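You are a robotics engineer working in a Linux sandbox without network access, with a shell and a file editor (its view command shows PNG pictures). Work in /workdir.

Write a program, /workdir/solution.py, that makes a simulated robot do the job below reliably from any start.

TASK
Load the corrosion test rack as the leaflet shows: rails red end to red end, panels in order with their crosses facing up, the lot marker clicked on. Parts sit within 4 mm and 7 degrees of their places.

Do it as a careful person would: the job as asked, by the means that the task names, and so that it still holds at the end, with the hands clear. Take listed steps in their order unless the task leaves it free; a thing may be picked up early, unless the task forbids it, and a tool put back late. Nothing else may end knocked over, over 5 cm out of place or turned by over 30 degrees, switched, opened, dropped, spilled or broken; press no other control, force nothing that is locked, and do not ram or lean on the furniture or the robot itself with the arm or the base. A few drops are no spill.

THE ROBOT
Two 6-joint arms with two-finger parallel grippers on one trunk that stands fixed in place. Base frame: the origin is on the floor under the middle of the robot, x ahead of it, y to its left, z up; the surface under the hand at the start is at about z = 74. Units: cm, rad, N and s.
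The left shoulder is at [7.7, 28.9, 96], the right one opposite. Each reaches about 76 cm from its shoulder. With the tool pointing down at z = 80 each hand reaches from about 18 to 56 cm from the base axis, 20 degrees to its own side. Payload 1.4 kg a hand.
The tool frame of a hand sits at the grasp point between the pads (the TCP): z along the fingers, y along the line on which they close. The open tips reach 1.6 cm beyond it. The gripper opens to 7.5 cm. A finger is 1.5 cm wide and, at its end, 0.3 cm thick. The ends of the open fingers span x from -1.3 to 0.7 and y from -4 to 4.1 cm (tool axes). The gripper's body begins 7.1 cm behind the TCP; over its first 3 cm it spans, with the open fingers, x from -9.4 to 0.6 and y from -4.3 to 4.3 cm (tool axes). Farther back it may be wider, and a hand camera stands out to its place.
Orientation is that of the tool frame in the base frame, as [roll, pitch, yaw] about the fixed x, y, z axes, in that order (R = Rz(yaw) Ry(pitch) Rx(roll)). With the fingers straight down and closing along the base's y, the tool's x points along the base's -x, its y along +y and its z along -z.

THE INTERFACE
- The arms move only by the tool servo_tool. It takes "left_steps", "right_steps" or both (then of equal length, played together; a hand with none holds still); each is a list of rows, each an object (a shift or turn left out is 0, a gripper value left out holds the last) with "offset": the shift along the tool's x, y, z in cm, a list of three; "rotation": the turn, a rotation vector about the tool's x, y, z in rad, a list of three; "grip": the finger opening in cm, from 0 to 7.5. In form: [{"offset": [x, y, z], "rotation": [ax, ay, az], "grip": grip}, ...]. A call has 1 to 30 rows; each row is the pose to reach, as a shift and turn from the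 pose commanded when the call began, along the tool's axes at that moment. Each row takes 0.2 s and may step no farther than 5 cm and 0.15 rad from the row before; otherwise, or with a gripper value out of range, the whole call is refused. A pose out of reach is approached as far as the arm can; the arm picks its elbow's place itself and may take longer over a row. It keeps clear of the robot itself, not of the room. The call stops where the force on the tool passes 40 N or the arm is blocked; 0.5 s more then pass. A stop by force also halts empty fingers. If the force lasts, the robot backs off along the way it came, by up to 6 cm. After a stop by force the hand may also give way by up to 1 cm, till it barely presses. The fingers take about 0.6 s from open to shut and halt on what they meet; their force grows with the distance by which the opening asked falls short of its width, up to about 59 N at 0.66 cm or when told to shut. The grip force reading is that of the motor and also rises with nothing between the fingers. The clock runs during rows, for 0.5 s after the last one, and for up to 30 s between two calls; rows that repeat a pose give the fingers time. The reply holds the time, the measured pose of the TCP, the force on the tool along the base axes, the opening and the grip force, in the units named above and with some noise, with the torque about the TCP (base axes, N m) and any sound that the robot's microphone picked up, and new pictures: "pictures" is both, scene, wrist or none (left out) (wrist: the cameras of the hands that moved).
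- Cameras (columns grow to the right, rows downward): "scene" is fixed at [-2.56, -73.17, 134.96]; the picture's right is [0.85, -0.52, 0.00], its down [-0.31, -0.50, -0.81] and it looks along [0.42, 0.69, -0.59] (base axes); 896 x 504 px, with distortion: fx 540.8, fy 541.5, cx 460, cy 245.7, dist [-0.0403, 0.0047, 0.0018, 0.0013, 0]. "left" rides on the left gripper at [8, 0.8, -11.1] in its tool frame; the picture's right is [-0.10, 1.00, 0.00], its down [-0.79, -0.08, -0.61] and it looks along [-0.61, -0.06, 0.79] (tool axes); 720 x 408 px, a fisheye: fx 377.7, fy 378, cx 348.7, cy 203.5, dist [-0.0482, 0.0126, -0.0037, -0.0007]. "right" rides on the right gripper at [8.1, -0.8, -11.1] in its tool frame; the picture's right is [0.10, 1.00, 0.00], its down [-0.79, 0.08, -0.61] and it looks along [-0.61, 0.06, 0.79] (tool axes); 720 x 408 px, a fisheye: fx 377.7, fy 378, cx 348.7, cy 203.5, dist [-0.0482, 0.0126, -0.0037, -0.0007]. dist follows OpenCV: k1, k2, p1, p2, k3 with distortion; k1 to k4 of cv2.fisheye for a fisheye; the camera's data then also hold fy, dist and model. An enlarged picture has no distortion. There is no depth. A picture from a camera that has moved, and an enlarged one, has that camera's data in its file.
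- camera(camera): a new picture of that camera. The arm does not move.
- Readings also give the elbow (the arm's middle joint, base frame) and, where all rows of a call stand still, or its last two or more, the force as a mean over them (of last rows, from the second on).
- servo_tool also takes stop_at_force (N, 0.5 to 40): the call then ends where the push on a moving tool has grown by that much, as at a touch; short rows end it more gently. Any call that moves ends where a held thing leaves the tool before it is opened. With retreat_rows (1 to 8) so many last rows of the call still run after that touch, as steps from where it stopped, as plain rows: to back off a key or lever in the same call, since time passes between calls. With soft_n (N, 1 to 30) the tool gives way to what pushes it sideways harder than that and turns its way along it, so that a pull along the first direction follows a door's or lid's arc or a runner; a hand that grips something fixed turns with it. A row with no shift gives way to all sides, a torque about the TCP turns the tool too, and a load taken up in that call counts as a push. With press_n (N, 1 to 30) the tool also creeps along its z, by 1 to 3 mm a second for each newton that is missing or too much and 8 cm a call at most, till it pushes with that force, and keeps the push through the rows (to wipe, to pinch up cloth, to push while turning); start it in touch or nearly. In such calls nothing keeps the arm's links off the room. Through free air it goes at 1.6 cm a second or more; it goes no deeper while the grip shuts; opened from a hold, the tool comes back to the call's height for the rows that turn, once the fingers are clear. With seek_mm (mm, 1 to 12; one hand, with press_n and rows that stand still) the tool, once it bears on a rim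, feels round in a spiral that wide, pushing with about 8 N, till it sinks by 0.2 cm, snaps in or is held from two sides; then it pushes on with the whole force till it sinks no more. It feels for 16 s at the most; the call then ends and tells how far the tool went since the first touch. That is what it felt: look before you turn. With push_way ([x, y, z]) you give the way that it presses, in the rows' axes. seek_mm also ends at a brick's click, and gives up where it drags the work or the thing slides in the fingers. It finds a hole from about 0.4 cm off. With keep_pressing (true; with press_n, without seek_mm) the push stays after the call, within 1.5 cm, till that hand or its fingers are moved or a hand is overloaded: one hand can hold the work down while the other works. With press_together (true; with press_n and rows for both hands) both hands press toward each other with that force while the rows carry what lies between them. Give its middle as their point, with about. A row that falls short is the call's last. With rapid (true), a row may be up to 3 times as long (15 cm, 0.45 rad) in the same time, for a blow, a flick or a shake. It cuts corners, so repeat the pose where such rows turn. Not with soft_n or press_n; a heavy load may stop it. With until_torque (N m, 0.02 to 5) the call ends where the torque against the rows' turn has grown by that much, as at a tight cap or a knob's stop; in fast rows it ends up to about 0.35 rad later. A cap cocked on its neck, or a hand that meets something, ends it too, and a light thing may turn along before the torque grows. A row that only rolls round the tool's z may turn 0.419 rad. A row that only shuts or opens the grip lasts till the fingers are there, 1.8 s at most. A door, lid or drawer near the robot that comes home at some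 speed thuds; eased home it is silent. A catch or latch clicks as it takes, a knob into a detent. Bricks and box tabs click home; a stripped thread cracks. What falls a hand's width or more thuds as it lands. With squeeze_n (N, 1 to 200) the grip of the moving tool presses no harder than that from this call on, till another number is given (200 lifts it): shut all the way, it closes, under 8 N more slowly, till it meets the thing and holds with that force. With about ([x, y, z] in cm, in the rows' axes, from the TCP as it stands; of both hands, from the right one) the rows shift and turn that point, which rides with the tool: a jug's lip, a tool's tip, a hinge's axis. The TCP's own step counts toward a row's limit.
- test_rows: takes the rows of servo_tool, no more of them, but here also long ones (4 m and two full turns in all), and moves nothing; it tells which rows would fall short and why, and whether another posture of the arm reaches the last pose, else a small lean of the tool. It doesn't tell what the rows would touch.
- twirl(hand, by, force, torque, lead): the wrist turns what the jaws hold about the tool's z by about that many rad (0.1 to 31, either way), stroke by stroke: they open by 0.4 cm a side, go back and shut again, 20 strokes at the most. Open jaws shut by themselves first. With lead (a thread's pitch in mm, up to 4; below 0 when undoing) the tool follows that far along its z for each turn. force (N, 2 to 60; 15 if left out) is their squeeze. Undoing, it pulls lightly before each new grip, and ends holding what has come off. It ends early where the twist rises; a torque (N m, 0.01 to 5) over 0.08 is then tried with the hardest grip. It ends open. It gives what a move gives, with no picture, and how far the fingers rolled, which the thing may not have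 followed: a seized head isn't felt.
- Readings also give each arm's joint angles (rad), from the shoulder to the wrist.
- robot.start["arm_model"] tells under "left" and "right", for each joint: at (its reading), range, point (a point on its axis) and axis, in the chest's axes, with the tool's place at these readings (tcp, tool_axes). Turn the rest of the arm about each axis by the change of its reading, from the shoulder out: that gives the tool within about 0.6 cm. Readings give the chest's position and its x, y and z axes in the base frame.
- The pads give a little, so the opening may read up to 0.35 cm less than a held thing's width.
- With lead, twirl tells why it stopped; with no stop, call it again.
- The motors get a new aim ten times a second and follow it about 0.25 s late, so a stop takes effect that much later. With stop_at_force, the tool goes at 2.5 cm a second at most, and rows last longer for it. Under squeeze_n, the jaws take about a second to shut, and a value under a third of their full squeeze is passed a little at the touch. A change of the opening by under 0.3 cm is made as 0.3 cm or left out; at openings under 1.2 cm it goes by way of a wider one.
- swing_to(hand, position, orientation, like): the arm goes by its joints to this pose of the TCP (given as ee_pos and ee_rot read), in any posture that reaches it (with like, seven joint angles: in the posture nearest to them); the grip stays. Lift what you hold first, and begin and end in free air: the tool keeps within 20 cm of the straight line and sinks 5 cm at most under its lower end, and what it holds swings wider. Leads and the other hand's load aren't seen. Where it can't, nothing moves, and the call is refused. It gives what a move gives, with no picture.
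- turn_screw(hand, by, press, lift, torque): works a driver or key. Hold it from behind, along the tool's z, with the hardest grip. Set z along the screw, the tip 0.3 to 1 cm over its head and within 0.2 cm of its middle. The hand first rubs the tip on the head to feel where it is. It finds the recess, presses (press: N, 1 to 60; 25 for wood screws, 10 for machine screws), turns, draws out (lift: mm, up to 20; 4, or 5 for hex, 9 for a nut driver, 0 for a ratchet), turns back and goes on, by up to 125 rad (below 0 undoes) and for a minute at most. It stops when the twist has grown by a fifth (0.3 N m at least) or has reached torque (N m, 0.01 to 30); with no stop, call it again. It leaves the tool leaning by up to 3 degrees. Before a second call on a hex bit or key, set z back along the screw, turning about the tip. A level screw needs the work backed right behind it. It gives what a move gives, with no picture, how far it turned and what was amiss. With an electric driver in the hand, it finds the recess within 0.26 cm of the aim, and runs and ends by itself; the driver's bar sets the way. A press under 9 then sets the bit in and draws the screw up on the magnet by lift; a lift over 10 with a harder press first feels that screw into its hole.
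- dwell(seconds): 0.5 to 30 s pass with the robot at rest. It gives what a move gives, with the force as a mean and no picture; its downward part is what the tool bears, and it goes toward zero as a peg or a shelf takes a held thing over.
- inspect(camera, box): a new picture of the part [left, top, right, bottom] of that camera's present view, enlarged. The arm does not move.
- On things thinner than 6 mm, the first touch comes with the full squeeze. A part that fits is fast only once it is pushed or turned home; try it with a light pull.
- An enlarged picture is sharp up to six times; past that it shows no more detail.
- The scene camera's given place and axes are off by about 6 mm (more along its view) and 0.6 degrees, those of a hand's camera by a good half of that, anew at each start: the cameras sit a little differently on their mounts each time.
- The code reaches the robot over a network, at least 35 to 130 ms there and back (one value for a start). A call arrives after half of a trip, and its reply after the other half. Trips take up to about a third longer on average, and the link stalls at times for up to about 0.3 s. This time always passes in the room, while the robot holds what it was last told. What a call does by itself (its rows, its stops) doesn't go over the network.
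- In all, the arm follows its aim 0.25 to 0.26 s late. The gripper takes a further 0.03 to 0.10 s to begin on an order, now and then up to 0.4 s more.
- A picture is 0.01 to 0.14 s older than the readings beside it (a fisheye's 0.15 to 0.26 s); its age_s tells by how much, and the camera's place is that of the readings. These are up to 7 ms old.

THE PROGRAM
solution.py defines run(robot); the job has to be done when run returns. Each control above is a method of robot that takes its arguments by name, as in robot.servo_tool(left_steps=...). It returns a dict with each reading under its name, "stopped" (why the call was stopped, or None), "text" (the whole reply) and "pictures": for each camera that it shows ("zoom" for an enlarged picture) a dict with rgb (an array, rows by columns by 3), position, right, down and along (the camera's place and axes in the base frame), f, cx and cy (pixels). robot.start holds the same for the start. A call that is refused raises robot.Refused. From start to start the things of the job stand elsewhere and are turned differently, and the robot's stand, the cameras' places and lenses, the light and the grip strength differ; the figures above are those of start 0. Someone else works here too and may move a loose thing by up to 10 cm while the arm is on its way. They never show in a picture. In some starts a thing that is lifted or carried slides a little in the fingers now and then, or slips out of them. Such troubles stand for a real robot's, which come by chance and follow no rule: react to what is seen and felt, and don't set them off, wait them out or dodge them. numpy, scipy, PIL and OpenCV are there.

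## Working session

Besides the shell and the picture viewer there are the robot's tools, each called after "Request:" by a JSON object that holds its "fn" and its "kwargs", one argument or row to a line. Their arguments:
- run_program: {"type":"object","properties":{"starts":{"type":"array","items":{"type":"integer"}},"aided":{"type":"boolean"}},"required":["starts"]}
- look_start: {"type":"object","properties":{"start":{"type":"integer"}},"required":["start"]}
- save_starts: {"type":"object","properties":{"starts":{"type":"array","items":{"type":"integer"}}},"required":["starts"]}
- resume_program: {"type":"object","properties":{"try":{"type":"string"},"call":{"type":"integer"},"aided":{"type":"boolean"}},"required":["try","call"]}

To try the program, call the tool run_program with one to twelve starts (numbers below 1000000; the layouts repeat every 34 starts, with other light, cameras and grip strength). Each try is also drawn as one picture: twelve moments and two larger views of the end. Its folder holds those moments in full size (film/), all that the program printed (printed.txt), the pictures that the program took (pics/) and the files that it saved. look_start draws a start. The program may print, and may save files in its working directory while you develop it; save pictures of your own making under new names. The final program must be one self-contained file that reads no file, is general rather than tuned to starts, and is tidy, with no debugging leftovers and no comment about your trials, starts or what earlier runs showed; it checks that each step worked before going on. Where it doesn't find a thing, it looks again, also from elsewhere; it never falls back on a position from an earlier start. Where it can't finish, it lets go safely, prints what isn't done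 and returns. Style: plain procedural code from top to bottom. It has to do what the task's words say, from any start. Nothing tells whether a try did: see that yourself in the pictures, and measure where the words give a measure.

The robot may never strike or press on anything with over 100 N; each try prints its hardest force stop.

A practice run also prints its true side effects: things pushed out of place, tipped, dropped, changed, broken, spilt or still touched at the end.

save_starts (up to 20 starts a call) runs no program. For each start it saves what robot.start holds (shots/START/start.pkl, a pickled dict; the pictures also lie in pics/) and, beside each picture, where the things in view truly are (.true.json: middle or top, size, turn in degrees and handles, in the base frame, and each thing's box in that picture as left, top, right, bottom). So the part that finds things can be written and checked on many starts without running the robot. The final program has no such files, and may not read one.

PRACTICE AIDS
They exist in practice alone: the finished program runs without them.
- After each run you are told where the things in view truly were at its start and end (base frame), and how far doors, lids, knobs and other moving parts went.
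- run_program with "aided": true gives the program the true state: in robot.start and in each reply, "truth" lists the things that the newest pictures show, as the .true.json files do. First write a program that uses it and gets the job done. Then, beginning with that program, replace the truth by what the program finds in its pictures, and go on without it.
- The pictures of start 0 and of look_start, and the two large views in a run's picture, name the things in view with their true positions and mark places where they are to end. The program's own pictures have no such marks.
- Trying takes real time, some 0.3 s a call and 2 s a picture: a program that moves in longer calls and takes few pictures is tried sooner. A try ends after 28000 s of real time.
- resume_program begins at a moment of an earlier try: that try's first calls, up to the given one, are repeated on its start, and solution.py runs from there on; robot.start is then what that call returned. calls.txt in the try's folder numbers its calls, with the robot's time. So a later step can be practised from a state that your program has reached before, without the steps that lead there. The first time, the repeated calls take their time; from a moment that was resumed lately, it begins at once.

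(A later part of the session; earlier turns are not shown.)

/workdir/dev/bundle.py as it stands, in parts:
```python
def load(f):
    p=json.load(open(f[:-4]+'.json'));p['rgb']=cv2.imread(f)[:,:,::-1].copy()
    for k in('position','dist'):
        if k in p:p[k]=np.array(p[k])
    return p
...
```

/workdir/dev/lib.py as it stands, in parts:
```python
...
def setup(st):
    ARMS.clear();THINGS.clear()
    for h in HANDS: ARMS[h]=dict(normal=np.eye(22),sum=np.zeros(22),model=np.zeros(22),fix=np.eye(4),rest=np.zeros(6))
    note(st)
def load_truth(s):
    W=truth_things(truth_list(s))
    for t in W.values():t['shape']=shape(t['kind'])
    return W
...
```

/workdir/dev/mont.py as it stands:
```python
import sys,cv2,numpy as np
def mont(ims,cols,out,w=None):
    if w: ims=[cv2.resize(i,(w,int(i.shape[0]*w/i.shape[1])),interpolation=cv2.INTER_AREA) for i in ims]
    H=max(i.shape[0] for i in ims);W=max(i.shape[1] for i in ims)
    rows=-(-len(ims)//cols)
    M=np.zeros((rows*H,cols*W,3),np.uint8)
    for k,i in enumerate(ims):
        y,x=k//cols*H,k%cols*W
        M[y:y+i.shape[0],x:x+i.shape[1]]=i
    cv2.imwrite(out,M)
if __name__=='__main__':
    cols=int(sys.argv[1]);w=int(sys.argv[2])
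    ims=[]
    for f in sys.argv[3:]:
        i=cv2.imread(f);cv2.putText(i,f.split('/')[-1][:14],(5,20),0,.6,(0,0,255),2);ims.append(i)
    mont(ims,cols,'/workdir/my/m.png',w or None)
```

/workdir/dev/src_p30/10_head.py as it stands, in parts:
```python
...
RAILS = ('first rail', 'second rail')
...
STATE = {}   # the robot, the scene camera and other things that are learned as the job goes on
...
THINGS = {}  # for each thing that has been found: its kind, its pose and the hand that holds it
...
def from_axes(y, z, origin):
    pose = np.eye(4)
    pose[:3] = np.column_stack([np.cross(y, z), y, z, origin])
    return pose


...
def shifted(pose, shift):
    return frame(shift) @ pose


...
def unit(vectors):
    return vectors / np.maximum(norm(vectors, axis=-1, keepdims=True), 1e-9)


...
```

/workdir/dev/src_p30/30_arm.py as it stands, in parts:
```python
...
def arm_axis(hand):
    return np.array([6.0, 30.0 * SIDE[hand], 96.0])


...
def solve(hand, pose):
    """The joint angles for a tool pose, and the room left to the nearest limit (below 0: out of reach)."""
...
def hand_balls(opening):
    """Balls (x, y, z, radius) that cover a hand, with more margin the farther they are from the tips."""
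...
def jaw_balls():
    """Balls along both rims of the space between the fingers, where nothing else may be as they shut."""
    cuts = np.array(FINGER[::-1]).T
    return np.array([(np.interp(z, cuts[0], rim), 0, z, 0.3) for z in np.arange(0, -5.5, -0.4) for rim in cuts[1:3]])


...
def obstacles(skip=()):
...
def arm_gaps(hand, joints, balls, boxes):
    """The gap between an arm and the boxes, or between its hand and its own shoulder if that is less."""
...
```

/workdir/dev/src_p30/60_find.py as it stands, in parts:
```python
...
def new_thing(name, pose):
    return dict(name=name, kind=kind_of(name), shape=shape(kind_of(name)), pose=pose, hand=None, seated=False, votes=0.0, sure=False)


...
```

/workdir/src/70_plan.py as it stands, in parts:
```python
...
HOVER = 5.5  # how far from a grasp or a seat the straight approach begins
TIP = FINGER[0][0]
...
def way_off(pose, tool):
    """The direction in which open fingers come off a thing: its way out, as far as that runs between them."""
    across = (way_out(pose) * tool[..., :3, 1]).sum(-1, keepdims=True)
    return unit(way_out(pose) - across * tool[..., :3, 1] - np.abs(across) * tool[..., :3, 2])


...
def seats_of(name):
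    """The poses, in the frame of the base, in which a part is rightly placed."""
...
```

```bash
cd /workdir && cat src/10_head.py src/30_arm.py src/40_motion.py; cat dev/t23.py; cat dev/t10.py
```

```text
"""Loads the corrosion test rack: two rails, six panels and the lot marker.

The program keeps a 3-D model of the kit and fits its edges to the pictures. That tells where
the things lie, where a hand truly is and how a part sits in the fingers. Grasps and paths are
chosen against the same model. Lengths are in cm; a pose is a 4 x 4 matrix.
"""
from itertools import islice

import cv2
import numpy as np
from numpy.linalg import inv, norm
from scipy.optimize import linear_sum_assignment
from scipy.spatial import ConvexHull
from scipy.spatial.transform import Rotation

HANDS = ('left', 'right')
OTHER = {'left': 'right', 'right': 'left'}
PANELS = ('zinc', 'copper', 'black', 'blue', 'yellow', 'green')  # from the red end, as in the leaflet
RAILS = ('first rail', 'second rail')
ORDER = RAILS + PANELS + ('marker',)
TABLE_Z, BOARD_Z = 74.0, 75.2
X, Y, Z = np.eye(3)

STATE = {}   # the robot, the scene camera and other things that are learned as the job goes on
ARMS = {}    # for each hand: its readings, what it holds and how far the readings are off
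THINGS = {}  # for each thing that has been found: its kind, its pose and the hand that holds it
TINTS = {}   # for each camera: its colour cast
CACHE = {}
RANDOM = np.random.default_rng(0)


# ---------------------------------------------------------------- poses

def frame(shift=(0, 0, 0), turn=(0, 0, 0)):
    """A pose from a shift and a rotation vector; either may be a stack."""
    shift, turn = np.broadcast_arrays(np.asarray(shift, float), np.asarray(turn, float))
    pose = np.zeros(shift.shape[:-1] + (4, 4))
    pose[..., :3, :3] = Rotation.from_rotvec(turn.reshape(-1, 3).copy()).as_matrix().reshape(shift.shape + (3,))
    pose[..., :3, 3] = shift
    pose[..., 3, 3] = 1
    return pose


def from_axes(y, z, origin):
    pose = np.eye(4)
    pose[:3] = np.column_stack([np.cross(y, z), y, z, origin])
    return pose


def turn_of(pose):
    return Rotation.from_matrix(pose[..., :3, :3].reshape(-1, 3, 3)).as_rotvec().reshape(pose.shape[:-2] + (3,))


def apply(pose, points):
    return np.asarray(points, float) @ np.swapaxes(pose[..., :3, :3], -1, -2) + pose[..., None, :3, 3]


def shifted(pose, shift):
    return frame(shift) @ pose


def moved(pose, change):
    """The pose after a shift and a turn about its own origin, both in base axes."""
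    new = frame(turn=change[..., 3:]) @ pose
    new[..., :3, 3] = pose[..., :3, 3] + change[..., :3]
    return new


def change_of(old, new):
    return np.concatenate([new[..., :3, 3] - old[..., :3, 3], turn_of(new @ inv(old))], -1)


def apart(one, other):
    """The distance and the angle between two poses."""
    change = change_of(one, other)
    return norm(change[..., :3], axis=-1), norm(change[..., 3:], axis=-1)


def unit(vectors):
    return vectors / np.maximum(norm(vectors, axis=-1, keepdims=True), 1e-9)


def in_parts(work, stack, size=400):
    """Works through a long stack part by part, which takes little memory."""
    return np.concatenate([work(stack[first:first + size]) for first in range(0, len(stack), size)])


def cached(key, make):
    if key not in CACHE:
        CACHE[key] = make()
    return CACHE[key]


# ---------------------------------------------------------------- arm geometry and clearance

SIDE = {'left': 1.0, 'right': -1.0}
LOWEST = np.array([-2.583, -1.535, 0.035, -1.535, 0.035, -2.059])
HIGHEST = np.array([3.019, 2.059, 3.054, 1.535, 3.106, 2.059])
SHOULDER_OUT, UPPER_ARM, FOREARM, ELBOW_BEND, WRIST, TOOL_LENGTH, TOOL_OFFSET = 2.0, 26.4, 25.22, 0.2404, 7.39, 16.65, 4.4


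def arm_axis(hand):
    return np.array([6.0, 30.0 * SIDE[hand], 96.0])


def in_plane(azimuth, angle):
    """The direction at an angle from upright, in the plane of an arm."""
    return np.stack([np.sin(angle) * np.cos(azimuth), np.sin(angle) * np.sin(azimuth), np.cos(angle)], -1)


def forward(hand, joints):
    """The tool's pose, the places of shoulder, elbow, wrist and hub, and the axis of the hub."""
    q, side = np.moveaxis(np.asarray(joints, float), -1, 0), SIDE[hand]
    azimuth, pitch = -side * q[0], q[1] + q[2] + q[3]
    shoulder = arm_axis(hand) + SHOULDER_OUT * in_plane(azimuth, 0 * pitch + np.pi / 2)
    elbow = shoulder + UPPER_ARM * in_plane(azimuth, q[1])
    wrist = elbow + FOREARM * in_plane(azimuth, q[1] + q[2] - ELBOW_BEND)
    along, inward = in_plane(azimuth, pitch), in_plane(azimuth, pitch + np.pi / 2)
    across, hub = np.cross(along, inward), wrist + WRIST * along
    swing, roll = (side * (q[4] - np.pi / 2))[..., None], (-side * q[5])[..., None]
    z = np.cos(swing) * along + np.sin(swing) * across
    x = np.cos(roll) * inward + np.sin(roll) * np.cross(z, inward)
    pose = np.zeros(pitch.shape + (4, 4))
    pose[..., :3, :] = np.stack([x, np.cross(z, x), z, hub + TOOL_LENGTH * z + TOOL_OFFSET * x], -1)
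    pose[..., 3, 3] = 1
    return pose, (shoulder, elbow, wrist, hub, inward)


def solve(hand, pose):
    """The joint angles for a tool pose, and the room left to the nearest limit (below 0: out of reach)."""
    side, x, z = SIDE[hand], pose[..., :3, 0], pose[..., :3, 2]
    hub = pose[..., :3, 3] - TOOL_LENGTH * z - TOOL_OFFSET * x - arm_axis(hand)
    azimuth = np.arctan2(hub[..., 1], hub[..., 0])
    outward = in_plane(azimuth, 0 * azimuth + np.pi / 2)
    swing = np.arcsin(np.clip((z * np.cross(Z, outward)).sum(-1), -1, 1))
    pitch = np.arctan2((z * outward).sum(-1), z[..., 2]) % (2 * np.pi)
    out = np.hypot(hub[..., 0], hub[..., 1]) - SHOULDER_OUT - WRIST * np.sin(pitch)
    up = hub[..., 2] - WRIST * np.cos(pitch)
    span = np.hypot(out, up)
    bend = np.arccos(np.clip((span ** 2 - UPPER_ARM ** 2 - FOREARM ** 2) / (2 * UPPER_ARM * FOREARM), -1, 1))
    lift = np.arctan2(out, up) - np.arctan2(FOREARM * np.sin(bend), UPPER_ARM + FOREARM * np.cos(bend))
    inward = in_plane(azimuth, pitch + np.pi / 2)
    roll = np.arctan2((x * np.cross(z, inward)).sum(-1), (x * inward).sum(-1))
    elbow = bend + ELBOW_BEND
    joints = np.stack([-side * azimuth, lift, elbow, pitch - lift - elbow, np.pi / 2 + side * swing, -side * roll], -1)
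    return joints, np.minimum(np.minimum(joints - LOWEST, HIGHEST - joints).min(-1), 0.1 * (UPPER_ARM + FOREARM - span))


def hand_balls(opening):
    """Balls (x, y, z, radius) that cover a hand, with more margin the farther they are from the tips."""
    def make():
        balls, z, cuts = [], FINGER[0][0] - 0.17, np.array(FINGER[::-1]).T
        while z > -7:
            x0, x1, y0, y1 = (np.interp(z, cuts[0], row) for row in cuts[1:])
            r = (y1 - y0) / 2
            for x in np.linspace(x0 + r, x1 - r, min(4, int((x1 - x0) / (2 * r)) + 1)):
                balls += [(x, s * (opening / 2 + y0 + r), z, 1.1 * r + 0.02) for s in (-1, 1)]
            z -= max(2.2 * r, 0.5)
        balls += [(x, y, -8.4, 2.1) for x in np.linspace(-8, -0.8, 4) for y in np.linspace(-3.6, 3.6, 4)]
        balls += [(-8.6, y, -7, 1.6) for y in np.linspace(-3.6, 3.6, 6)]
        balls += [(-TOOL_OFFSET, 0, z, 3.7) for z in (-12, -15, -18)]
        return np.array(balls + [(8.8, 0, -12.1, 2.8), (5, 0, -12.8, 1.8), (1.5, 0, -13, 2)])
    return cached(('hand', round(opening, 1)), make)


def jaw_balls():
    """Balls along both rims of the space between the fingers, where nothing else may be as they shut."""
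    cuts = np.array(FINGER[::-1]).T
    return np.array([(np.interp(z, cuts[0], rim), 0, z, 0.3) for z in np.arange(0, -5.5, -0.4) for rim in cuts[1:3]])


def part_balls(kind, hold):
    """Balls that cover a part, in the frame that holds it."""
    if kind == 'rail':
        balls = [(x, 0, z, 0.45) for x in np.linspace(-9.6, 9.6, 13) for z in (0.4, 2.6)]
    elif kind == 'panel':
        balls = [(0, y, z, 0.25) for y in np.linspace(-2.35, 2.35, 4) for z in np.linspace(0.15, 7.35, 6)]
    elif kind == 'base':
        balls = [(x, y, z, 0.8) for x in np.linspace(-11.7, 11.7, 13) for y in (-2.5, 2.5) for z in (0.8, 2.6)]
    else:
        balls = [(0, 0, z, 1.0) for z in (-0.5, 0.5)]
    balls = np.array(balls)
    return np.column_stack([apply(hold, balls[:, :3]), balls[:, 3]])


def arm_balls(hand, joints, balls):
    """The given balls of a hand and those of its arm, in the base frame."""
    tool, (shoulder, elbow, wrist, hub, inward) = forward(hand, joints)
    links = [(shoulder + (elbow - shoulder) * t, 6) for t in (0.5, 0.75, 1)]
    links += [(elbow + (wrist - elbow) * t, 5) for t in (0.25, 0.5, 0.75, 1)]
    links += [(hub - 5 * inward, 4.2), ((hub + wrist) / 2 - 4 * inward, 4.2)]
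    centres = np.concatenate([apply(tool, balls[:, :3]), np.stack([centre for centre, _ in links], -2)], -2)
    return centres.astype(np.float32), np.concatenate([balls[:, 3], [r for _, r in links]]).astype(np.float32)


BOXES = {
    'board': [(-16, 16, -35, 35, -2, 0)] + [(x - 0.7, x + 0.7, y - 3.1, y + 3.1, 0, 1.42) for x, y in PANEL_HOLDERS]
    + [(x - 0.88, x + 0.88, -10.5, 10.5, 0, 0.72) for x in RAIL_HOLDERS],
    'base': [(-12.5, 12.5, -3.3, 3.3, 0, RACK_FLOOR), (11, 11.8, -0.4, 0.4, 0, 4.4),
             (-12.5, -9.2, -3.3, 3.3, 0, RACK_TOP), (9.2, 12.5, -3.3, 3.3, 0, RACK_TOP),
             (-12.5, 12.5, -3.3, -2.78, 0, RACK_TOP), (-12.5, 12.5, 2.78, 3.3, 0, RACK_TOP)],
    'rail': [(-10, 10, -0.4, 0.4, 0, 3)],
    'panel': [(-0.15, 0.15, -2.5, 2.5, 0, 7.5)],
    'marker': [(-0.9, 0.9, -0.9, 0.9, -1.3, 1.3)],
}


def boxes_of(kind, pose):
    """Boxes that cover a thing, each as a pose and half sizes."""
    if kind == 'leaflet':
        return [(pose @ frame(turn=0.504 * Y) @ frame((5, 0, 15)), np.array([5.2, 21.5, 15.8]))]
    spans = np.array(BOXES[kind], float).reshape(-1, 3, 2)
    return [(pose @ frame(span.mean(1)), np.ptp(span, axis=1) / 2) for span in spans]


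def obstacles(skip=()):
    boxes = [(frame((0, 0, TABLE_Z - 50)), np.array([200, 200, 50])),
             (frame((4.6, 0, 83)), np.array([12.8, 44, 3.6])), (frame((-5, 0, 130)), np.array([4, 4, 45]))]
    for name, thing in THINGS.items():
        if name not in skip and not thing['hand']:
            boxes += boxes_of(thing['kind'], thing['pose'])
    return boxes + STATE['last seen']


def box_gaps(centres, radii, boxes, far=4.0):
    """For each set of balls, the gap to the nearest box, up to a limit."""
    gaps = np.full(centres.shape[:-2], far)
    low, high = centres.reshape(-1, 3).min(0) - far - radii.max(), centres.reshape(-1, 3).max(0) + far + radii.max()
    for pose, half in boxes:
        reach = np.abs(pose[:3, :3]) @ half
        if (pose[:3, 3] + reach > low).all() and (pose[:3, 3] - reach < high).all():
            pose = pose.astype(np.float32)
            out = np.abs((centres - pose[:3, 3]) @ pose[:3, :3]) - half.astype(np.float32)
            inside = np.minimum(np.maximum(np.maximum(out[..., 0], out[..., 1]), out[..., 2]), 0)
            np.maximum(out, 0, out=out)
            gaps = np.minimum(gaps, (np.sqrt(np.einsum('...i,...i', out, out)) + inside - radii).min(-1))
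    return gaps


def arm_gaps(hand, joints, balls, boxes):
    """The gap between an arm and the boxes, or between its hand and its own shoulder if that is less."""
    centres, radii = arm_balls(hand, joints, balls)
    gaps = box_gaps(centres, radii, boxes)
    for own in (arm_axis(hand) - 5 * Z, arm_axis(hand) + Z, (centres[..., -9:-8, :] + arm_axis(hand)) / 2, centres[..., -9:-8, :]):
        gaps = np.minimum(gaps, (norm(centres[..., :-9, :] - np.float32(own), axis=-1) - radii[:-9]).min(-1) - 6)
    return gaps


def ball_gaps(one, other):
    """The gap between two sets of balls, each given as centres and radii; the first may be a stack."""
    a, b = one[0] - other[0][0], other[0] - other[0][0]
    squares = (a * a).sum(-1)[..., None] + (b * b).sum(-1) - 2 * a @ b.T
    return ((np.sqrt(np.maximum(squares, 0)) - other[1]).min(-1) - one[1]).min(-1)


# ---------------------------------------------------------------- moving the arms
# The readings are some millimetres and degrees off the true pose. Every picture from a hand tells
# that error at one pose, and a linear model (joint offsets, sag, a skewed tool) carries it to others.

FIX_WEIGHTS = np.array([10, 10, 10, 250, 250, 250])


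class Stuck(Exception):
    """A step that cannot be done as planned."""


def note(reply):
    for hand, arm in ARMS.items():
        if hand + '_ee_pos' in reply:
            arm['read'] = frame(reply[hand + '_ee_pos'], Rotation.from_euler('xyz', reply[hand + '_ee_rot']).as_rotvec())
            arm['opening'], arm['force'] = reply[hand + '_opening'], np.array(reply[hand + '_wrist_force'])
    STATE['clicked'] = STATE.get('clicked') or any(word in str(reply.get('heard')) for word in ('snap', 'click'))
    carry_along()
    return reply


def error_terms(hand, read):
    _, (shoulder, elbow, wrist, hub, inward) = forward(hand, solve(hand, read)[0])
    across, z = unit(np.cross(Z, shoulder - arm_axis(hand))), read[..., :3, 2]
    axes = np.stack([0 * z + Z, across, across, across, inward, z], -2)
    points = np.stack([0 * z + arm_axis(hand), shoulder, elbow, wrist, hub, hub], -2)
    by_joint = np.swapaxes(np.concatenate([np.cross(axes, read[..., None, :3, 3] - points), axes], -1), -1, -2)
    torque = sum(np.cross(axes, place[..., None, :] - points)[..., 2] * mass * (np.arange(6) < last)
                 for place, mass, last in ((elbow, 0.5, 2), (wrist, 1.0, 3), (hub + 8 * z, 0.7, 5)))
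    in_tool, in_room = np.zeros_like(by_joint), 0 * by_joint + np.diag([0.7, 0.7, 0.3, 0.004, 0.004, 0.01])
    in_tool[..., :3, :3], in_tool[..., 3:, 3:] = 0.1 * read[..., :3, :3], 0.03 * read[..., :3, :3]
    return np.concatenate([0.03 * by_joint, (by_joint * torque[..., None, :])[..., 1:5] / [3000, 2000, 400, 300], in_tool, in_room], -1)


def reading_error(hand, read):
    arm = ARMS[hand]
    distance, angle = apart(arm['fix'], read)
    return error_terms(hand, read) @ arm['model'] + arm['rest'] * np.exp(-(distance / 15) ** 2 - (angle / 0.6) ** 2)[..., None]


def reading_doubt(hand):
    """The covariance of the error that is still left in the hand's pose."""
    terms = error_terms(hand, ARMS[hand]['read'])
    return terms @ inv(ARMS[hand]['normal']) @ terms.T + np.diag(1.5 / FIX_WEIGHTS) ** 2


def learn_error(hand, true, weight=1.0):
    arm = ARMS[hand]
    terms, error = error_terms(hand, arm['read']), change_of(arm['read'], true)
    distance, angle = apart(arm['fix'], arm['read'])
    weights = (FIX_WEIGHTS * weight * (0.3 if distance < 3 and angle < 0.1 else 1.0)) ** 2
    arm['normal'] += terms.T * weights @ terms
    arm['sum'] += terms.T * weights @ error
    arm['model'] = np.linalg.solve(arm['normal'], arm['sum'])
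    arm['fix'], arm['rest'] = arm['read'], error - terms @ arm['model']
    carry_along()


def tool_pose(hand):
    return moved(ARMS[hand]['read'], reading_error(hand, ARMS[hand]['read']))


def reading_for(hand, true):
    read = true
    for _ in range(3 if true.ndim == 2 else 1):
        read = moved(true, -reading_error(hand, read))
    return read


def carry_along():
    for thing in THINGS.values():
        if thing['hand']:
            thing['pose'] = tool_pose(thing['hand']) @ thing['hold']
        elif thing['seated']:
            thing['pose'] = THINGS['base']['pose'] @ thing['seat'] if 'base' in THINGS else np.eye(4)


def load_of(hand):
    return next((name for name, thing in THINGS.items() if thing['hand'] == hand), None)


def middle_of(thing):
    return apply(thing['pose'], [thing['shape']['points'].mean(0)])[0]


def lose(name, complaint='the %s is not where it was'):
    """Forgets a thing that is not where it should be; the search for it begins there."""
    lost = STATE['lost'] = THINGS.pop(name)
    group = [lost] + [thing for thing in THINGS.values() if thing['seated'] and name == 'base']
    STATE['last seen'] = [box for thing in group if not thing['hand'] for box in boxes_of(thing['kind'], thing['pose'])]
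    carry_along()
    raise Stuck(complaint % name)


def is_empty(hand, width):
    return ARMS[hand]['opening'] < max(width - 0.45, 0.1)


def rows_for(hand, poses):
    """The rows that lead through poses; their rotation vectors run on smoothly past half a turn."""
    steps = inv(ARMS[hand]['order']) @ poses
    turns = turn_of(steps)
    for before, turn in zip(turns, turns[1:]):
        if norm(turn - before) > np.pi:
            turn -= 2 * np.pi * unit(turn)
    return [dict(offset=step[:3, 3].tolist(), rotation=turn.tolist()) for step, turn in zip(steps, turns)]


def follow(hand, path, share=0.1, **options):
    """Plays a list of poses, given as readings, keeps track of the pose that is commanded, and tells whether it got through.

    The given share of the arm's lag at the end is made up for in the moves that follow."""
    arm, load = ARMS[hand], load_of(hand)
    for first in range(0, len(path), 28):
        part = np.array(path[first:first + 28])
        rows = rows_for(hand, part)
        reply = note(STATE['robot'].servo_tool(**{hand + '_steps': rows + rows[-1:]}, **options))
        log('  servo', hand, len(rows), 'F', arm['force'], 'op', arm['opening'], 'lag', change_of(part[-1], arm['read']) * [1, 1, 1, 57, 57, 57], reply=reply)  #DBG
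        stopped = reply['stopped'] or 'out of reach' in reply['text']
        if stopped:
            passed = np.array([pose for a, b in zip([arm['order'], *part], part) for pose in line(a, b, 0.05)])
            distances, angles = apart(passed, arm['read'])
            nearest = (distances + 10 * angles).argmin()
            arm['order'] = passed[nearest] if distances[nearest] < 0.6 and angles[nearest] < 0.03 else arm['read']
        else:
            arm['order'] = moved(part[-1], np.dot(share, change_of(part[-1], arm['read'])) * (first + 28 >= len(path)))
        if load and is_empty(hand, THINGS[load]['width']):
            if is_empty(hand, 0):
                lose(load)
            THINGS[load].update(width=arm['opening'], askew=True)
            raise Stuck('the %s has turned in the fingers' % load)
        if stopped:
            return False
    return True


def line(start, goal, step=1.5):
    change = change_of(start, goal)
    count = int(max(1, np.ceil(norm(change[:3]) / step), np.ceil(norm(change[3:]) / min(0.08, step / 10))))
    return [moved(start, change * (k + 1) / count) for k in range(count)]


def move_line(hand, goal, step=1.5, **options):
    return follow(hand, line(ARMS[hand]['order'], reading_for(hand, goal), step), **options)


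def feel_along(hand, goals, slack=0.45, steer=0 * X):
    """Goes through poses in short steps; gives up, and says so, where something holds the tool back.

    The arm's lag is made up for only along the direction to steer in."""
    share = np.pad(0.5 * np.outer(steer, steer), (0, 3))
    for start, goal in zip([tool_pose(hand), *goals], goals):
        for pose in line(start, goal, 0.6):
            if not move_line(hand, pose, 0.25, share=share, stop_at_force=35) or apart(tool_pose(hand), pose)[0] > slack:
                return False
    return True


def set_grip(hand, opening, rows=2, **options):
    steps = [dict(grip=float(np.clip(opening, 0, 7.5)))] * rows
    reply = note(STATE['robot'].servo_tool(**{hand + '_steps': steps}, **options))
    log('grip', hand, opening, reply['stopped'], 'op', ARMS[hand]['opening'], 'F', ARMS[hand]['force'], reply[hand + '_gripper_force'], reply=reply)  #DBG
    return reply


def carried_balls(hand):
    name, balls = load_of(hand), hand_balls(ARMS[hand]['opening'])
    return np.vstack([balls, part_balls(THINGS[name]['kind'], THINGS[name]['hold'])]) if name else balls


def free_space(hand, joints):
    """The gap between an arm, with its load, and all else, for a stack of joint angles."""
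    other = OTHER[hand]
    own = arm_balls(hand, joints, carried_balls(hand))
    others = arm_balls(other, solve(other, tool_pose(other))[0], carried_balls(other))
    gaps = arm_gaps(hand, joints, carried_balls(hand), obstacles())
    near = (norm(own[0] - others[0][0], axis=-1).min(-1) < 30) | (ball_gaps(own, (others[0][-9:], others[1][-9:])) < 5)
    if near.any():
        gaps[near] = np.minimum(gaps[near], ball_gaps((own[0][near], own[1]), others))
    hub = forward(hand, joints)[1][3] - arm_axis(hand)
    return np.minimum(gaps, (hub * in_plane(-SIDE[hand] * joints[..., 0], 0 * joints[..., 0] + np.pi / 2)).sum(-1) - 10)


def between(hand, here, there, spacing):
    """Joint angles on the line from here to there, so close that no part of the hand moves farther than the spacing."""
    poses = forward(hand, np.linspace(here, there, 9))[0]
    distances, angles = apart(poses[:-1], poses[1:])
    return np.linspace(here, there, 2 + int(8.4 * np.maximum(distances, 27 * angles).max() / spacing))[1:]


def routes(hand, start, goal):
    """Clear ways from start to goal, as joint angles to pass through, the plainest first. Where need be they rise at both ends."""
    ends = np.array([start, goal])
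    end_gaps, end_poses = free_space(hand, ends), forward(hand, ends)[0]
    if end_gaps[1] < -0.5:
        return

    def clear(joints, margin):
        distances = norm(forward(hand, joints)[0][..., None, :3, 3] - end_poses[:, :3, 3], axis=-1)
        return (free_space(hand, joints) >= np.minimum((end_gaps - 0.25 + 0.1 * distances).min(-1), margin)).all(-1)

    if clear(between(hand, start, goal, 1.2), 3.5):
        yield ends
    for noise, margin in ((0.03, 3.5), (0.15, 3.5), (0.3, 3.5), (0.15, 2), (0.3, 2), (0.5, 2), (0.5, 2), (0.7, 2), (0.3, 1.2), (0.5, 1.2)):
        lifts = RANDOM.uniform(0, 10, (40, 2, 1)) * (Z + RANDOM.normal(size=(40, 2, 3)) * noise)
        lifted, room = solve(hand, shifted(end_poses, lifts))
        lifted = np.where(room[..., None] > 0.03, lifted, ends)
        vias = lifted[:, :1] + np.diff(lifted, axis=1) * np.sort(RANDOM.uniform(0, 1, (40, 2, 1)), 1)
        vias += noise * ((RANDOM.normal(size=(40, 1, 6)) + 0.4 * RANDOM.normal(size=(40, 2, 6))) * [0.5, 1, 1, 1, 0.7, 0.7] - [0, 0.7, 0, 0, 0, 0])
        vias = np.clip(vias, LOWEST + [0.1, 0.1, 0.4, 0.1, 0.3, 0.1], HIGHEST - 0.1)
        ways = np.concatenate([np.tile(start, (40, 1, 1)), lifted[:, :1], vias, lifted[:, 1:], np.tile(goal, (40, 1, 1))], 1)
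        ways = ways[clear(np.linspace(ways[:, :-1], ways[:, 1:], 5, False, axis=2).reshape(40, -1, 6), margin)]
        for way in ways[np.argsort(norm(np.diff(ways, axis=1), axis=-1).sum(1))][:8]:
            if clear(np.vstack([between(hand, here, there, 1.2) for here, there in zip(way, way[1:])]), margin):
                yield way


def can_follow(hand, path):
    """Asks the robot whether it can follow a path, short of the last step."""
    some = path[np.unique(np.linspace(0, max(len(path) - 3, 0), 30).round().astype(int))]
    text = STATE['robot'].test_rows(**{hand + '_steps': rows_for(hand, some)})['text']
    if 'every row' not in text: log('  test', hand, len(path), text)  #DBG
    return 'fall short' not in text


def try_travel(hand, goal):
    """Takes the tool to a pose through free air, and tells whether there was a way."""
    start, end = solve(hand, np.array([tool_pose(hand), goal]))[0]
    ends, room = solve(hand, np.array([ARMS[hand]['order'], reading_for(hand, goal)]))
    for corners in islice(routes(hand, start, end), 20 if room[1] > -0.02 else 0):
        corners = corners + np.linspace(ends[0] - start, ends[1] - end, len(corners))
        corners[1:] = np.clip(corners[1:], LOWEST + [0.02, 0.02, 0.3, 0.02, 0.02, 0.02], HIGHEST - 0.02)
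        legs = [np.vstack([between(hand, here, there, 3.5), there]) for here, there in zip(corners, corners[1:])]
        path = forward(hand, np.vstack(legs))[0]
        if can_follow(hand, path):
            follow(hand, path)
            if apart(ARMS[hand]['read'], path[-1])[0] > 2.5:
                raise Stuck('the %s hand was stopped on its way' % hand)
            return True
    return False


def make_room(hand):
    """Moves a hand that is near the other a short way off, to where it is clear of everything."""
    here, other = tool_pose(hand), tool_pose(OTHER[hand])
    goals = moved(np.tile(here, (300, 1, 1)), RANDOM.normal(size=(300, 6)) * (6, 6, 4, 0.12, 0.12, 0.12))
    joints, room = solve(hand, goals)
    goals = goals[(room > 0.1) & (free_space(hand, joints) > 3.5)]
    if apart(here, other)[0] < 35 and len(goals):
        gains = apart(goals, other)[0] - 0.5 * apart(goals, here)[0]
        any(try_travel(hand, goal) for goal in goals[np.argsort(-gains)[:3]])


def travel(hand, goal):
    if not try_travel(hand, goal):
        make_room(OTHER[hand])
        make_room(hand)
        raise Stuck('no clear way for the %s hand' % hand)
exec(open('/workdir/dev/lib.py').read())
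s=1044;st=pickle.load(open(f'shots/{s}/start.pkl','rb'));setup(st);STATE['setbacks']=0
for n,t in load_truth(s).items():THINGS[n]=new_thing(n,t['pose'])
for n in RAILS+('zinc','copper'):THINGS[n].update(pose=THINGS['base']['pose']@seats_of(n)[0],seated=True)
g,w,c=grasps_of('panel')
def tr(t):
    r=reach_costs('right','black',THINGS['black']['pose'][None],g,w,wide_opening)[0];print(t,[(k,round(r[k],1)) for k in np.nonzero(np.isfinite(r))[0]])
tr('now');jb=jaw_balls
jaw_balls=lambda:np.zeros((0,4));tr('no jaw');jaw_balls=jb
for n in('yellow','marker'):
    t=THINGS.pop(n);tr('no '+n);THINGS[n]=t
tools=THINGS['black']['pose']@g;room=solve('right',tools)[1];k=np.argsort(-room)[:8];print(room[k],w[k],np.degrees(np.arccos(-g[k,2,2])))
exec(open('/workdir/dev/lib.py').read())
def desc(st,name):
    t=''
    if 'grasp' in st:
        g=st['grasp'];t='%s%d'%({.3:'f',.8:'f',5:'e',3:'t',1.8:'',6.55:'',2.6:'E'}[st['width']],round(np.degrees(np.arccos(-g[2,2]))))
        if 'lean' in st and st['lean'][1,2]:t+='~%d'%abs(np.degrees(st['lean'][1,2]))
    return {'pick':st['hand'][0].upper(),'place':'','rest':'_','hand over':'>'}[st['do']]+t
for s in map(int,sys.argv[1:]):
    t0=time.time();st=pickle.load(open(f'shots/{s}/start.pkl','rb'));setup(st);STATE['setbacks']=0
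    for n,t in load_truth(s).items():THINGS[n]=new_thing(n,t['pose'])
    THINGS['marker']['pose']=frame(THINGS['marker']['pose'][:3,3],RANDOM.uniform(0,6.3)*Z)@frame(turn=np.pi/2*Y)
    out=[]
    for name in ('base',)*(not base_is_steady())+RAILS+PANELS+('marker',):
        th=THINGS[name];txt='';goals=steady_poses() if name=='base' else THINGS['base']['pose']@seats_of(name)
        for k in range(8):
            p=plan(name,goals)
            if p is None:txt+='!!!';th.update(pose=goals[0],hand=None,seated=True);break
            txt+=desc(p,name)
            if k==0:c=p['cost']
            if p['do']=='pick':th.update(hand=p['hand'],hold=inv(p['grasp']),width=p['width']);ARMS[p['hand']]['opening']=p['width']
            elif p['do']=='hand over':th.update(hand=OTHER[p['hand']],hold=inv(p['grasp']),width=p['width']);ARMS[th['hand']]['opening']=p['width']
            else:
                if name=='base':txt+='base%.1f'%apart(th['pose'],p['goal'])[0]
                th.update(hand=None,pose=p['goal'],seated=p['do']=='place' and name!='base')
                if p['do']=='place':break
        out.append(txt)
    print(s,*out,'%.0fs'%(time.time()-t0),flush=True)
```

```bash
cd /workdir && cat dev/lib.py | head -60; python3 dev/t23.py; sed -n 1,60p src/20_shapes.py; ls runs | tail -30; ls runs/030_start126
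```

```text
import glob,json,pickle,sys,time,re
sys.path.insert(0,'/workdir/dev')
from mont import mont
for f in sorted(glob.glob('/workdir/src/*.py')): exec(compile(open(f).read(),f,'exec'))
np.set_printoptions(precision=2,suppress=True,linewidth=170)
def truth_list(s):
    T={}
    for c in ['scene','right','left']:
        for t in json.load(open(f'/workdir/shots/{s}/pics/000_{c}.true.json'))['things']: T[(t['name'],tuple(t['centre']))]=t
    return list(T.values())
def truth_things(L):
    W={};rails=list(RAILS)
    def P(t,dz,extra=np.eye(4)): return frame(t['centre'],np.radians(t['yaw'])*Z)@extra@frame((0,0,-dz))
    for t in L:
        n=t['name']
        if 'rack base' in n: W['base']=('base',P(t,2.2,frame(turn=-np.radians(t['tilt'])*X)))
        elif 'rail' in n: W[rails.pop(0)]=('rail',P(t,1.5,frame(turn=np.radians(t['tilt'])*X)))
        elif 'test panel' in n: W[n.split()[0]]=('panel',P(t,3.7))
        elif 'marker' in n: W['marker']=('marker',P(t,0,frame(turn=-np.radians(t['tilt'])*X)@frame(turn=Z*np.pi/2)))
        elif 'leaflet' in n: W['leaflet']=('leaflet',frame((*t['centre'][:2],74),np.radians(t['yaw']+90)*Z)@frame((-9.65,0,0)))
    if all(p in W for p in PANELS):
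        A=np.array([complex(*h) for h in PANEL_HOLDERS]);B=np.array([complex(*W[p][1][:2,3]) for p in PANELS])
        r=((B-B.mean())*np.conj(A-A.mean())).sum();r/=abs(r);c=B.mean()-r*A.mean()
        W['board']=('board',frame((c.real,c.imag,BOARD_Z),np.angle(r)*Z))
        if 'leaflet' not in W: W['leaflet']=('leaflet',W['board'][1]@frame((21,0,-1.2)))
    return {n:dict(kind=k,pose=p,hand=None) for n,(k,p) in W.items()}
def log(*a,**k): pass
STATE['last seen']=[]
def setup(st):
    ARMS.clear();THINGS.clear()
    for h in HANDS: ARMS[h]=dict(normal=np.eye(22),sum=np.zeros(22),model=np.zeros(22),fix=np.eye(4),rest=np.zeros(6))
    note(st)
def load_truth(s):
    W=truth_things(truth_list(s))
    for t in W.values():t['shape']=shape(t['kind'])
    return W
def draw(v,movers=None,col=(0,255,0),scale=1):
    im=cv2.resize(v['rgb'][:,:,::-1],None,fx=scale,fy=scale,interpolation=cv2.INTER_CUBIC);p=visible_edges(v,movers or list(THINGS.values()))[0]
    for u in (project(v,p)+.5)*scale-.5: cv2.circle(im,(int(u[0]*16+.5),int(u[1]*16+.5)),14,col,-1,cv2.LINE_AA,4)
    return im
def loadpic(f):
    p=json.load(open(f[:-4]+'.json'));p['rgb']=cv2.imread(f)[:,:,::-1].copy();return p
now []
no jaw []
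no yellow []
no marker []
[ 0.3   0.24  0.17  0.15  0.09  0.02 -0.03 -0.16] [5. 5. 5. 5. 5. 5. 5. 5.] [90. 90. 90. 70. 69. 66. 62. 60.]


# ---------------------------------------------------------------- shapes
# A shape is a list of convex solids, each with its paint. Base and rail have their red end at -x,
# a panel has its cross at +x, and the marker has its hole at -z.

LEAN, SAG = np.radians(20), np.radians(2.3)  # of a slot, and of a panel that rests in it beyond that
SLOTS = -7.381 + 2.897 * np.arange(6)  # along a rail, at its top
SLOT_FLOOR, RACK_FLOOR, RACK_TOP, PEG_X = 1.34, 1.55, 3.4, 11.4
PANEL_HOLDERS = ((3, -27), (10, 19), (10, -19), (3, 27), (-4, -19), (-4, 19))  # on the board
RAIL_HOLDERS = (-7.5, 11.5)
FINGER = ((1.46, -0.67, 0.54, 0.0, 0.29), (-1.24, -2.93, 0.65, 0.06, 0.74), (-5.5, -7.24, 0.6, 0.45, 2.5))


def block(x0, x1, y0, y1, z0, z1):
    return [(x, y, z) for x in (x0, x1) for y in (y0, y1) for z in (z0, z1)]


def lathe(x, y, rings, sides=16):
    return [(x + r * np.cos(a), y + r * np.sin(a), z) for r, z in rings for a in np.arange(sides) * 2 * np.pi / sides]


def holder_solids(x, y, outer, inner, height):
    walls = [block(x + s * inner[0], x + s * outer[0], y - outer[1], y + outer[1], 0, height) for s in (-1, 1)]
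    walls += [block(x - inner[0], x + inner[0], y + s * inner[1], y + s * outer[1], 0, height) for s in (-1, 1)]
    return [(wall, 'white') for wall in walls]


def board_solids():
    solids = [(block(-16, 16, -35, 35, TABLE_Z - BOARD_Z, 0), 'wood')]
    for x, y in PANEL_HOLDERS:
        solids += holder_solids(x, y, (0.703, 3.103), (0.178, 2.56), 1.42)
    for x in RAIL_HOLDERS:
        solids += holder_solids(x, 0, (0.882, 10.48), (0.469, 10.07), 0.72)
    return solids


def base_solids():
    low, top, edge = RACK_FLOOR, RACK_TOP, RACK_TOP - 0.15
    teeth = [[(t * y, z) for t in (-1, 1) for y, z in ((1.063, low), (1.063, edge), (0.92, top))]]
    teeth += [[(t * y, z) for y, z in ((3.275, low), (3.275, top), (2.08, top), (1.937, edge), (1.937, low))]
              for t in (-1, 1)]
    solids = [(block(-12.467, 12.467, -3.275, 3.275, 0.95, low), 'grey'),
              (lathe(PEG_X, 0, ((0.4, top), (0.4, 4.3), (0.3, 4.4))), 'grey')]
    for s, paint in ((-1, 'red'), (1, 'grey')):
        solids.append((block(s * 10.067, s * 12.467, -3.275, 3.275, low, top), paint))
        solids += [([(s * x, y, z) for x in (9.186, 10.067) for y, z in tooth], paint) for tooth in teeth]
        solids.append((block(-9.186, 9.186, s * 2.778, s * 3.275, low, top), 'grey'))
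        solids += [(lathe(s * 11.43, y, ((0.77, 0), (0.77, 0.95)), 12), 'grey') for y in (-2.42, 2.42)]
    return solids


def rail_solids():
    def wall(slot, side):
        return [(slot + (3 - z) * np.tan(LEAN) + side * half, z) for half, z in ((0.2, SLOT_FLOOR), (0.2, 2.84), (0.33, 3))]

    starts = [[(-10, SLOT_FLOOR), (-10, 3)]] + [wall(slot, 1) for slot in SLOTS]
    ends = [wall(slot, -1) for slot in SLOTS] + [[(10, SLOT_FLOOR), (10, 3)]]
    teeth = [[(x, y, z) for x, z in start + end for y in (-0.4, 0.4)] for start, end in zip(starts, ends)]
    return [(teeth[0], 'red')] + [(solid, 'white') for solid in teeth[1:] + [block(-10, 10, -0.4, 0.4, 0, SLOT_FLOOR)]]
039_start136
039_start141
039_start147
039_start154
039_start165
039_start35
039_start45
040_start105
040_start136
040_start204
040_start205
040_start207
040_start210
040_start35
040_start45
041_start204
041_start215
041_start216
041_start222
041_start224
041_start227
041_start228
041_start233
042_start126
042_start215
042_start222
042_start224
042_start227
042_start228
042_start91
calls.txt
film
film.png
log.txt
pics
printed.txt
s001.jpg
s001.pkl
s002.jpg
s002.pkl
s003.jpg
s003.pkl
s004.jpg
s004.pkl
s005.jpg
s005.pkl
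s006.jpg
s006.pkl
s007.jpg
s007.pkl
s008.jpg
s008.pkl
s009.jpg
s009.pkl
s010.jpg
s010.pkl
s011.jpg
s011.pkl
s012.jpg
s012.pkl
s013.jpg
s013.pkl
s014.jpg
s014.pkl
s015.jpg
s015.pkl
s016.jpg
s016.pkl
s017.jpg
s017.pkl
s018.jpg
s018.pkl
s019.jpg
s019.pkl
s020.jpg
s020.pkl
s021.jpg
s021.pkl
s022.jpg
s022.pkl
s023.jpg
s023.pkl
s024.jpg
s024.pkl
s025.jpg
s025.pkl
s026.jpg
s026.pkl
s027.jpg
s027.pkl
s028.jpg
s028.pkl
s029.jpg
s029.pkl
s030.jpg
s030.pkl
s031.jpg
s031.pkl
s032.jpg
s032.pkl
s033.jpg
s033.pkl
s034.jpg
s034.pkl
s035.jpg
s035.pkl
s036.jpg
s036.pkl
s037.jpg
s037.pkl
s038.jpg
s038.pkl
s039.jpg
s039.pkl
s040.jpg
s040.pkl
s041.jpg
s041.pkl
s042.jpg
s042.pkl
s043.jpg
s043.pkl
s044.jpg
s044.pkl
s045.jpg
s045.pkl
s046.jpg
s046.pkl
s047.jpg
s047.pkl
s048.jpg
s048.pkl
s049.jpg
s049.pkl
s050.jpg
s050.pkl
s051.jpg
s051.pkl
s052.jpg
s052.pkl
s053.jpg
s053.pkl
s054.jpg
s054.pkl
s055.jpg
s055.pkl
s056.jpg
s056.pkl
s057.jpg
s057.pkl
s058.jpg
s058.pkl
s059.jpg
s059.pkl
s060.jpg
s060.pkl
s061.jpg
s061.pkl
s062.jpg
s062.pkl
s063.jpg
s063.pkl
s064.jpg
s064.pkl
s065.jpg
s065.pkl
s066.jpg
s066.pkl
s067.jpg
s067.pkl
s068.jpg
s068.pkl
s069.jpg
s069.pkl
s070.jpg
s070.pkl
s071.jpg
s071.pkl
s072.jpg
s072.pkl
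s073.jpg
s073.pkl
s074.jpg
s074.pkl
s075.jpg
s075.pkl
s076.jpg
s076.pkl
s077.jpg
s077.pkl
s078.jpg
s078.pkl
s079.jpg
s079.pkl
s080.jpg
s080.pkl
s081.jpg
s081.pkl
s082.jpg
s082.pkl
s083.jpg
s083.pkl
s084.jpg
s084.pkl
s085.jpg
s085.pkl
s086.jpg
s086.pkl
s087.jpg
s087.pkl
s088.jpg
s088.pkl
s089.jpg
s089.pkl
s090.jpg
s090.pkl
s091.jpg
s091.pkl
s092.jpg
s092.pkl
s093.jpg
s093.pkl
s094.jpg
s094.pkl
s095.jpg
s095.pkl
s096.jpg
s096.pkl
s097.jpg
s097.pkl
s098.jpg
s098.pkl
s099.jpg
s099.pkl
s100.jpg
s100.pkl
s101.jpg
s101.pkl
s102.jpg
s102.pkl
s103.jpg
s103.pkl
s104.jpg
s104.pkl
s105.jpg
s105.pkl
s106.jpg
s106.pkl
s107.jpg
s107.pkl
s108.jpg
s108.pkl
s109.jpg
s109.pkl
s110.jpg
s110.pkl
s111.jpg
s111.pkl
s112.jpg
s112.pkl
s113.jpg
s113.pkl
s114.jpg
s114.pkl
s115.jpg
s115.pkl
s116.jpg
s116.pkl
s117.jpg
s117.pkl
s118.jpg
s118.pkl
s119.jpg
s119.pkl
s120.jpg
s120.pkl
s121.jpg
s121.pkl
s122.jpg
s122.pkl
s123.jpg
s123.pkl
s124.jpg
s124.pkl
s125.jpg
s125.pkl
s126.jpg
s126.pkl
s127.jpg
s127.pkl
s128.jpg
s128.pkl
s129.jpg
s129.pkl
s130.jpg
s130.pkl
s131.jpg
s131.pkl
s132.jpg
s132.pkl
s133.jpg
s133.pkl
s134.jpg
s134.pkl
s135.jpg
s135.pkl
s136.jpg
s136.pkl
s137.jpg
s137.pkl
s138.jpg
s138.pkl
s139.jpg
s139.pkl
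s140.jpg
s140.pkl
s141.jpg
s141.pkl
s142.jpg
s142.pkl
s143.jpg
s143.pkl
s144.jpg
s144.pkl
s145.jpg
s145.pkl
s146.jpg
s146.pkl
s147.jpg
s147.pkl
s148.jpg
s148.pkl
s149.jpg
s149.pkl
s150.jpg
s150.pkl
s151.jpg
s151.pkl
s152.jpg
s152.pkl
s153.jpg
s153.pkl
s154.jpg
s154.pkl
s155.jpg
s155.pkl
s156.jpg
s156.pkl
s157.jpg
s157.pkl
s158.jpg
s158.pkl
s159.jpg
s159.pkl
s160.jpg
s160.pkl
s161.jpg
s161.pkl
s162.jpg
s162.pkl
s163.jpg
s163.pkl
s164.jpg
s164.pkl
s165.jpg
s165.pkl
s166.jpg
s166.pkl
s167.jpg
s167.pkl
s168.jpg
s168.pkl
s169.jpg
s169.pkl
s170.jpg
s170.pkl
s171.jpg
s171.pkl
s172.jpg
s172.pkl
s173.jpg
s173.pkl
s174.jpg
s174.pkl
s175.jpg
s175.pkl
s176.jpg
s176.pkl
s177.jpg
s177.pkl
s178.jpg
s178.pkl
s179.jpg
s179.pkl
s180.jpg
s180.pkl
s181.jpg
s181.pkl
s182.jpg
s182.pkl
s183.jpg
s183.pkl
s184.jpg
s184.pkl
s185.jpg
s185.pkl
s186.jpg
s186.pkl
s187.jpg
s187.pkl
s188.jpg
s188.pkl
s189.jpg
s189.pkl
s190.jpg
s190.pkl
s191.jpg
s191.pkl
s192.jpg
s192.pkl
s193.jpg
s193.pkl
s194.jpg
s194.pkl
s195.jpg
s195.pkl
s196.jpg
s196.pkl
s197.jpg
s197.pkl
s198.jpg
s198.pkl
s199.jpg
s199.pkl
s200.jpg
s200.pkl
s201.jpg
s201.pkl
s202.jpg
s202.pkl
s203.jpg
s203.pkl
solution.py
```

```bash
cd /workdir && cat > dev/t24.py <<'EOF'
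exec(open('/workdir/dev/lib.py').read())
for s in (1044,1010):
    st=pickle.load(open(f'shots/{s}/start.pkl','rb'));setup(st);STATE['setbacks']=0
    for n,t in load_truth(s).items():THINGS[n]=new_thing(n,t['pose'])
    for n in RAILS+('zinc','copper'):THINGS[n].update(pose=THINGS['base']['pose']@seats_of(n)[0],seated=True)
    P=THINGS['black']['pose'];print(P[:3,3],P[:3,0],{n:t['pose'][:3,3] for n,t in THINGS.items()})
    print('dir from axis',unit(P[:3,3]-arm_axis('right')))
    for yel in (1,0):
        if not yel: THINGS.pop('yellow')
        for side in (1,-1):
          for sign in (1,-1):
            for z in (6.4,6.8,7.0,7.2):
              for depth in (0.05,0.3,0.6):
                out=[]
                for tilt in range(60,74,1):
                    t=np.radians(90-tilt);way=np.cos(t)*side*X-np.sin(t)*Z
                    g=from_axes(sign*Y,way,np.array((0,0,z))+(depth-TIP)*way)
                    tool=P@g
                    if tool[0,2]<0: continue
                    path=shifted(tool,way_off(P,tool)*np.array([[0],[2.5],[HOVER]]))
                    j,room=solve('right',path);balls=np.vstack([hand_balls(6.8),jaw_balls()])
                    gap=arm_gaps('right',j,balls,obstacles(['black'])).min()
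                    if room.min()>-0.05 and gap>-0.3: out.append('%d:%.2f/%.2f'%(tilt,room.min(),gap))
                if out: print(yel,side,sign,z,depth,*out)
    break
EOF
python3 dev/t24.py; ls shots/1044/pics
```

```text
[75.  -8.2 75.2] [-0.71 -0.71  0.  ] {'base': array([ 42.1, -10.5,  75.2]), 'first rail': array([ 41.12, -11.63,  76.75]), 'second rail': array([43.08, -9.37, 76.75]), 'zinc': array([ 47.23, -14.96,  78.14]), 'copper': array([ 45.04, -13.06,  78.14]), 'black': array([75. , -8.2, 75.2]), 'blue': array([37.7, 19.6, 75.2]), 'yellow': array([ 65.1, -18. ,  75.2]), 'green': array([38.3,  9. , 75.2]), 'marker': array([ 72.3, -24.3,  76.1]), 'board': array([54.55, -1.71, 75.2 ]), 'leaflet': array([69.48, 13.06, 74.  ])}
dir from axis [ 0.92  0.29 -0.28]
0 -1 -1 6.4 0.05 64:-0.05/0.49 65:-0.02/0.21 66:0.01/-0.06
0 -1 -1 6.4 0.3 65:-0.04/0.02 66:-0.01/-0.25
0 -1 -1 6.8 0.05 65:-0.02/0.57 66:0.00/0.30 67:0.03/0.03 68:0.06/-0.24
0 -1 -1 6.8 0.3 65:-0.04/0.39 66:-0.01/0.12 67:0.01/-0.15
0 -1 -1 6.8 0.6 66:-0.03/-0.08
0 -1 -1 7.0 0.05 65:-0.03/0.76 66:0.00/0.48 67:0.03/0.21 68:0.06/-0.06
0 -1 -1 7.0 0.3 65:-0.04/0.58 66:-0.02/0.31 67:0.01/0.03 68:0.04/-0.24
0 -1 -1 7.0 0.6 66:-0.04/0.11 67:-0.01/-0.16
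0 -1 -1 7.2 0.05 65:-0.03/0.95 66:-0.00/0.67 67:0.03/0.39 68:0.05/0.12 69:0.08/-0.16
0 -1 -1 7.2 0.3 65:-0.05/0.77 66:-0.02/0.50 67:0.01/0.22 68:0.04/-0.05
0 -1 -1 7.2 0.6 66:-0.04/0.30 67:-0.01/0.03 68:0.01/-0.24
000_left.json
000_left.png
000_left.true.json
000_right.json
000_right.png
000_right.true.json
000_scene.json
000_scene.png
000_scene.true.json
```

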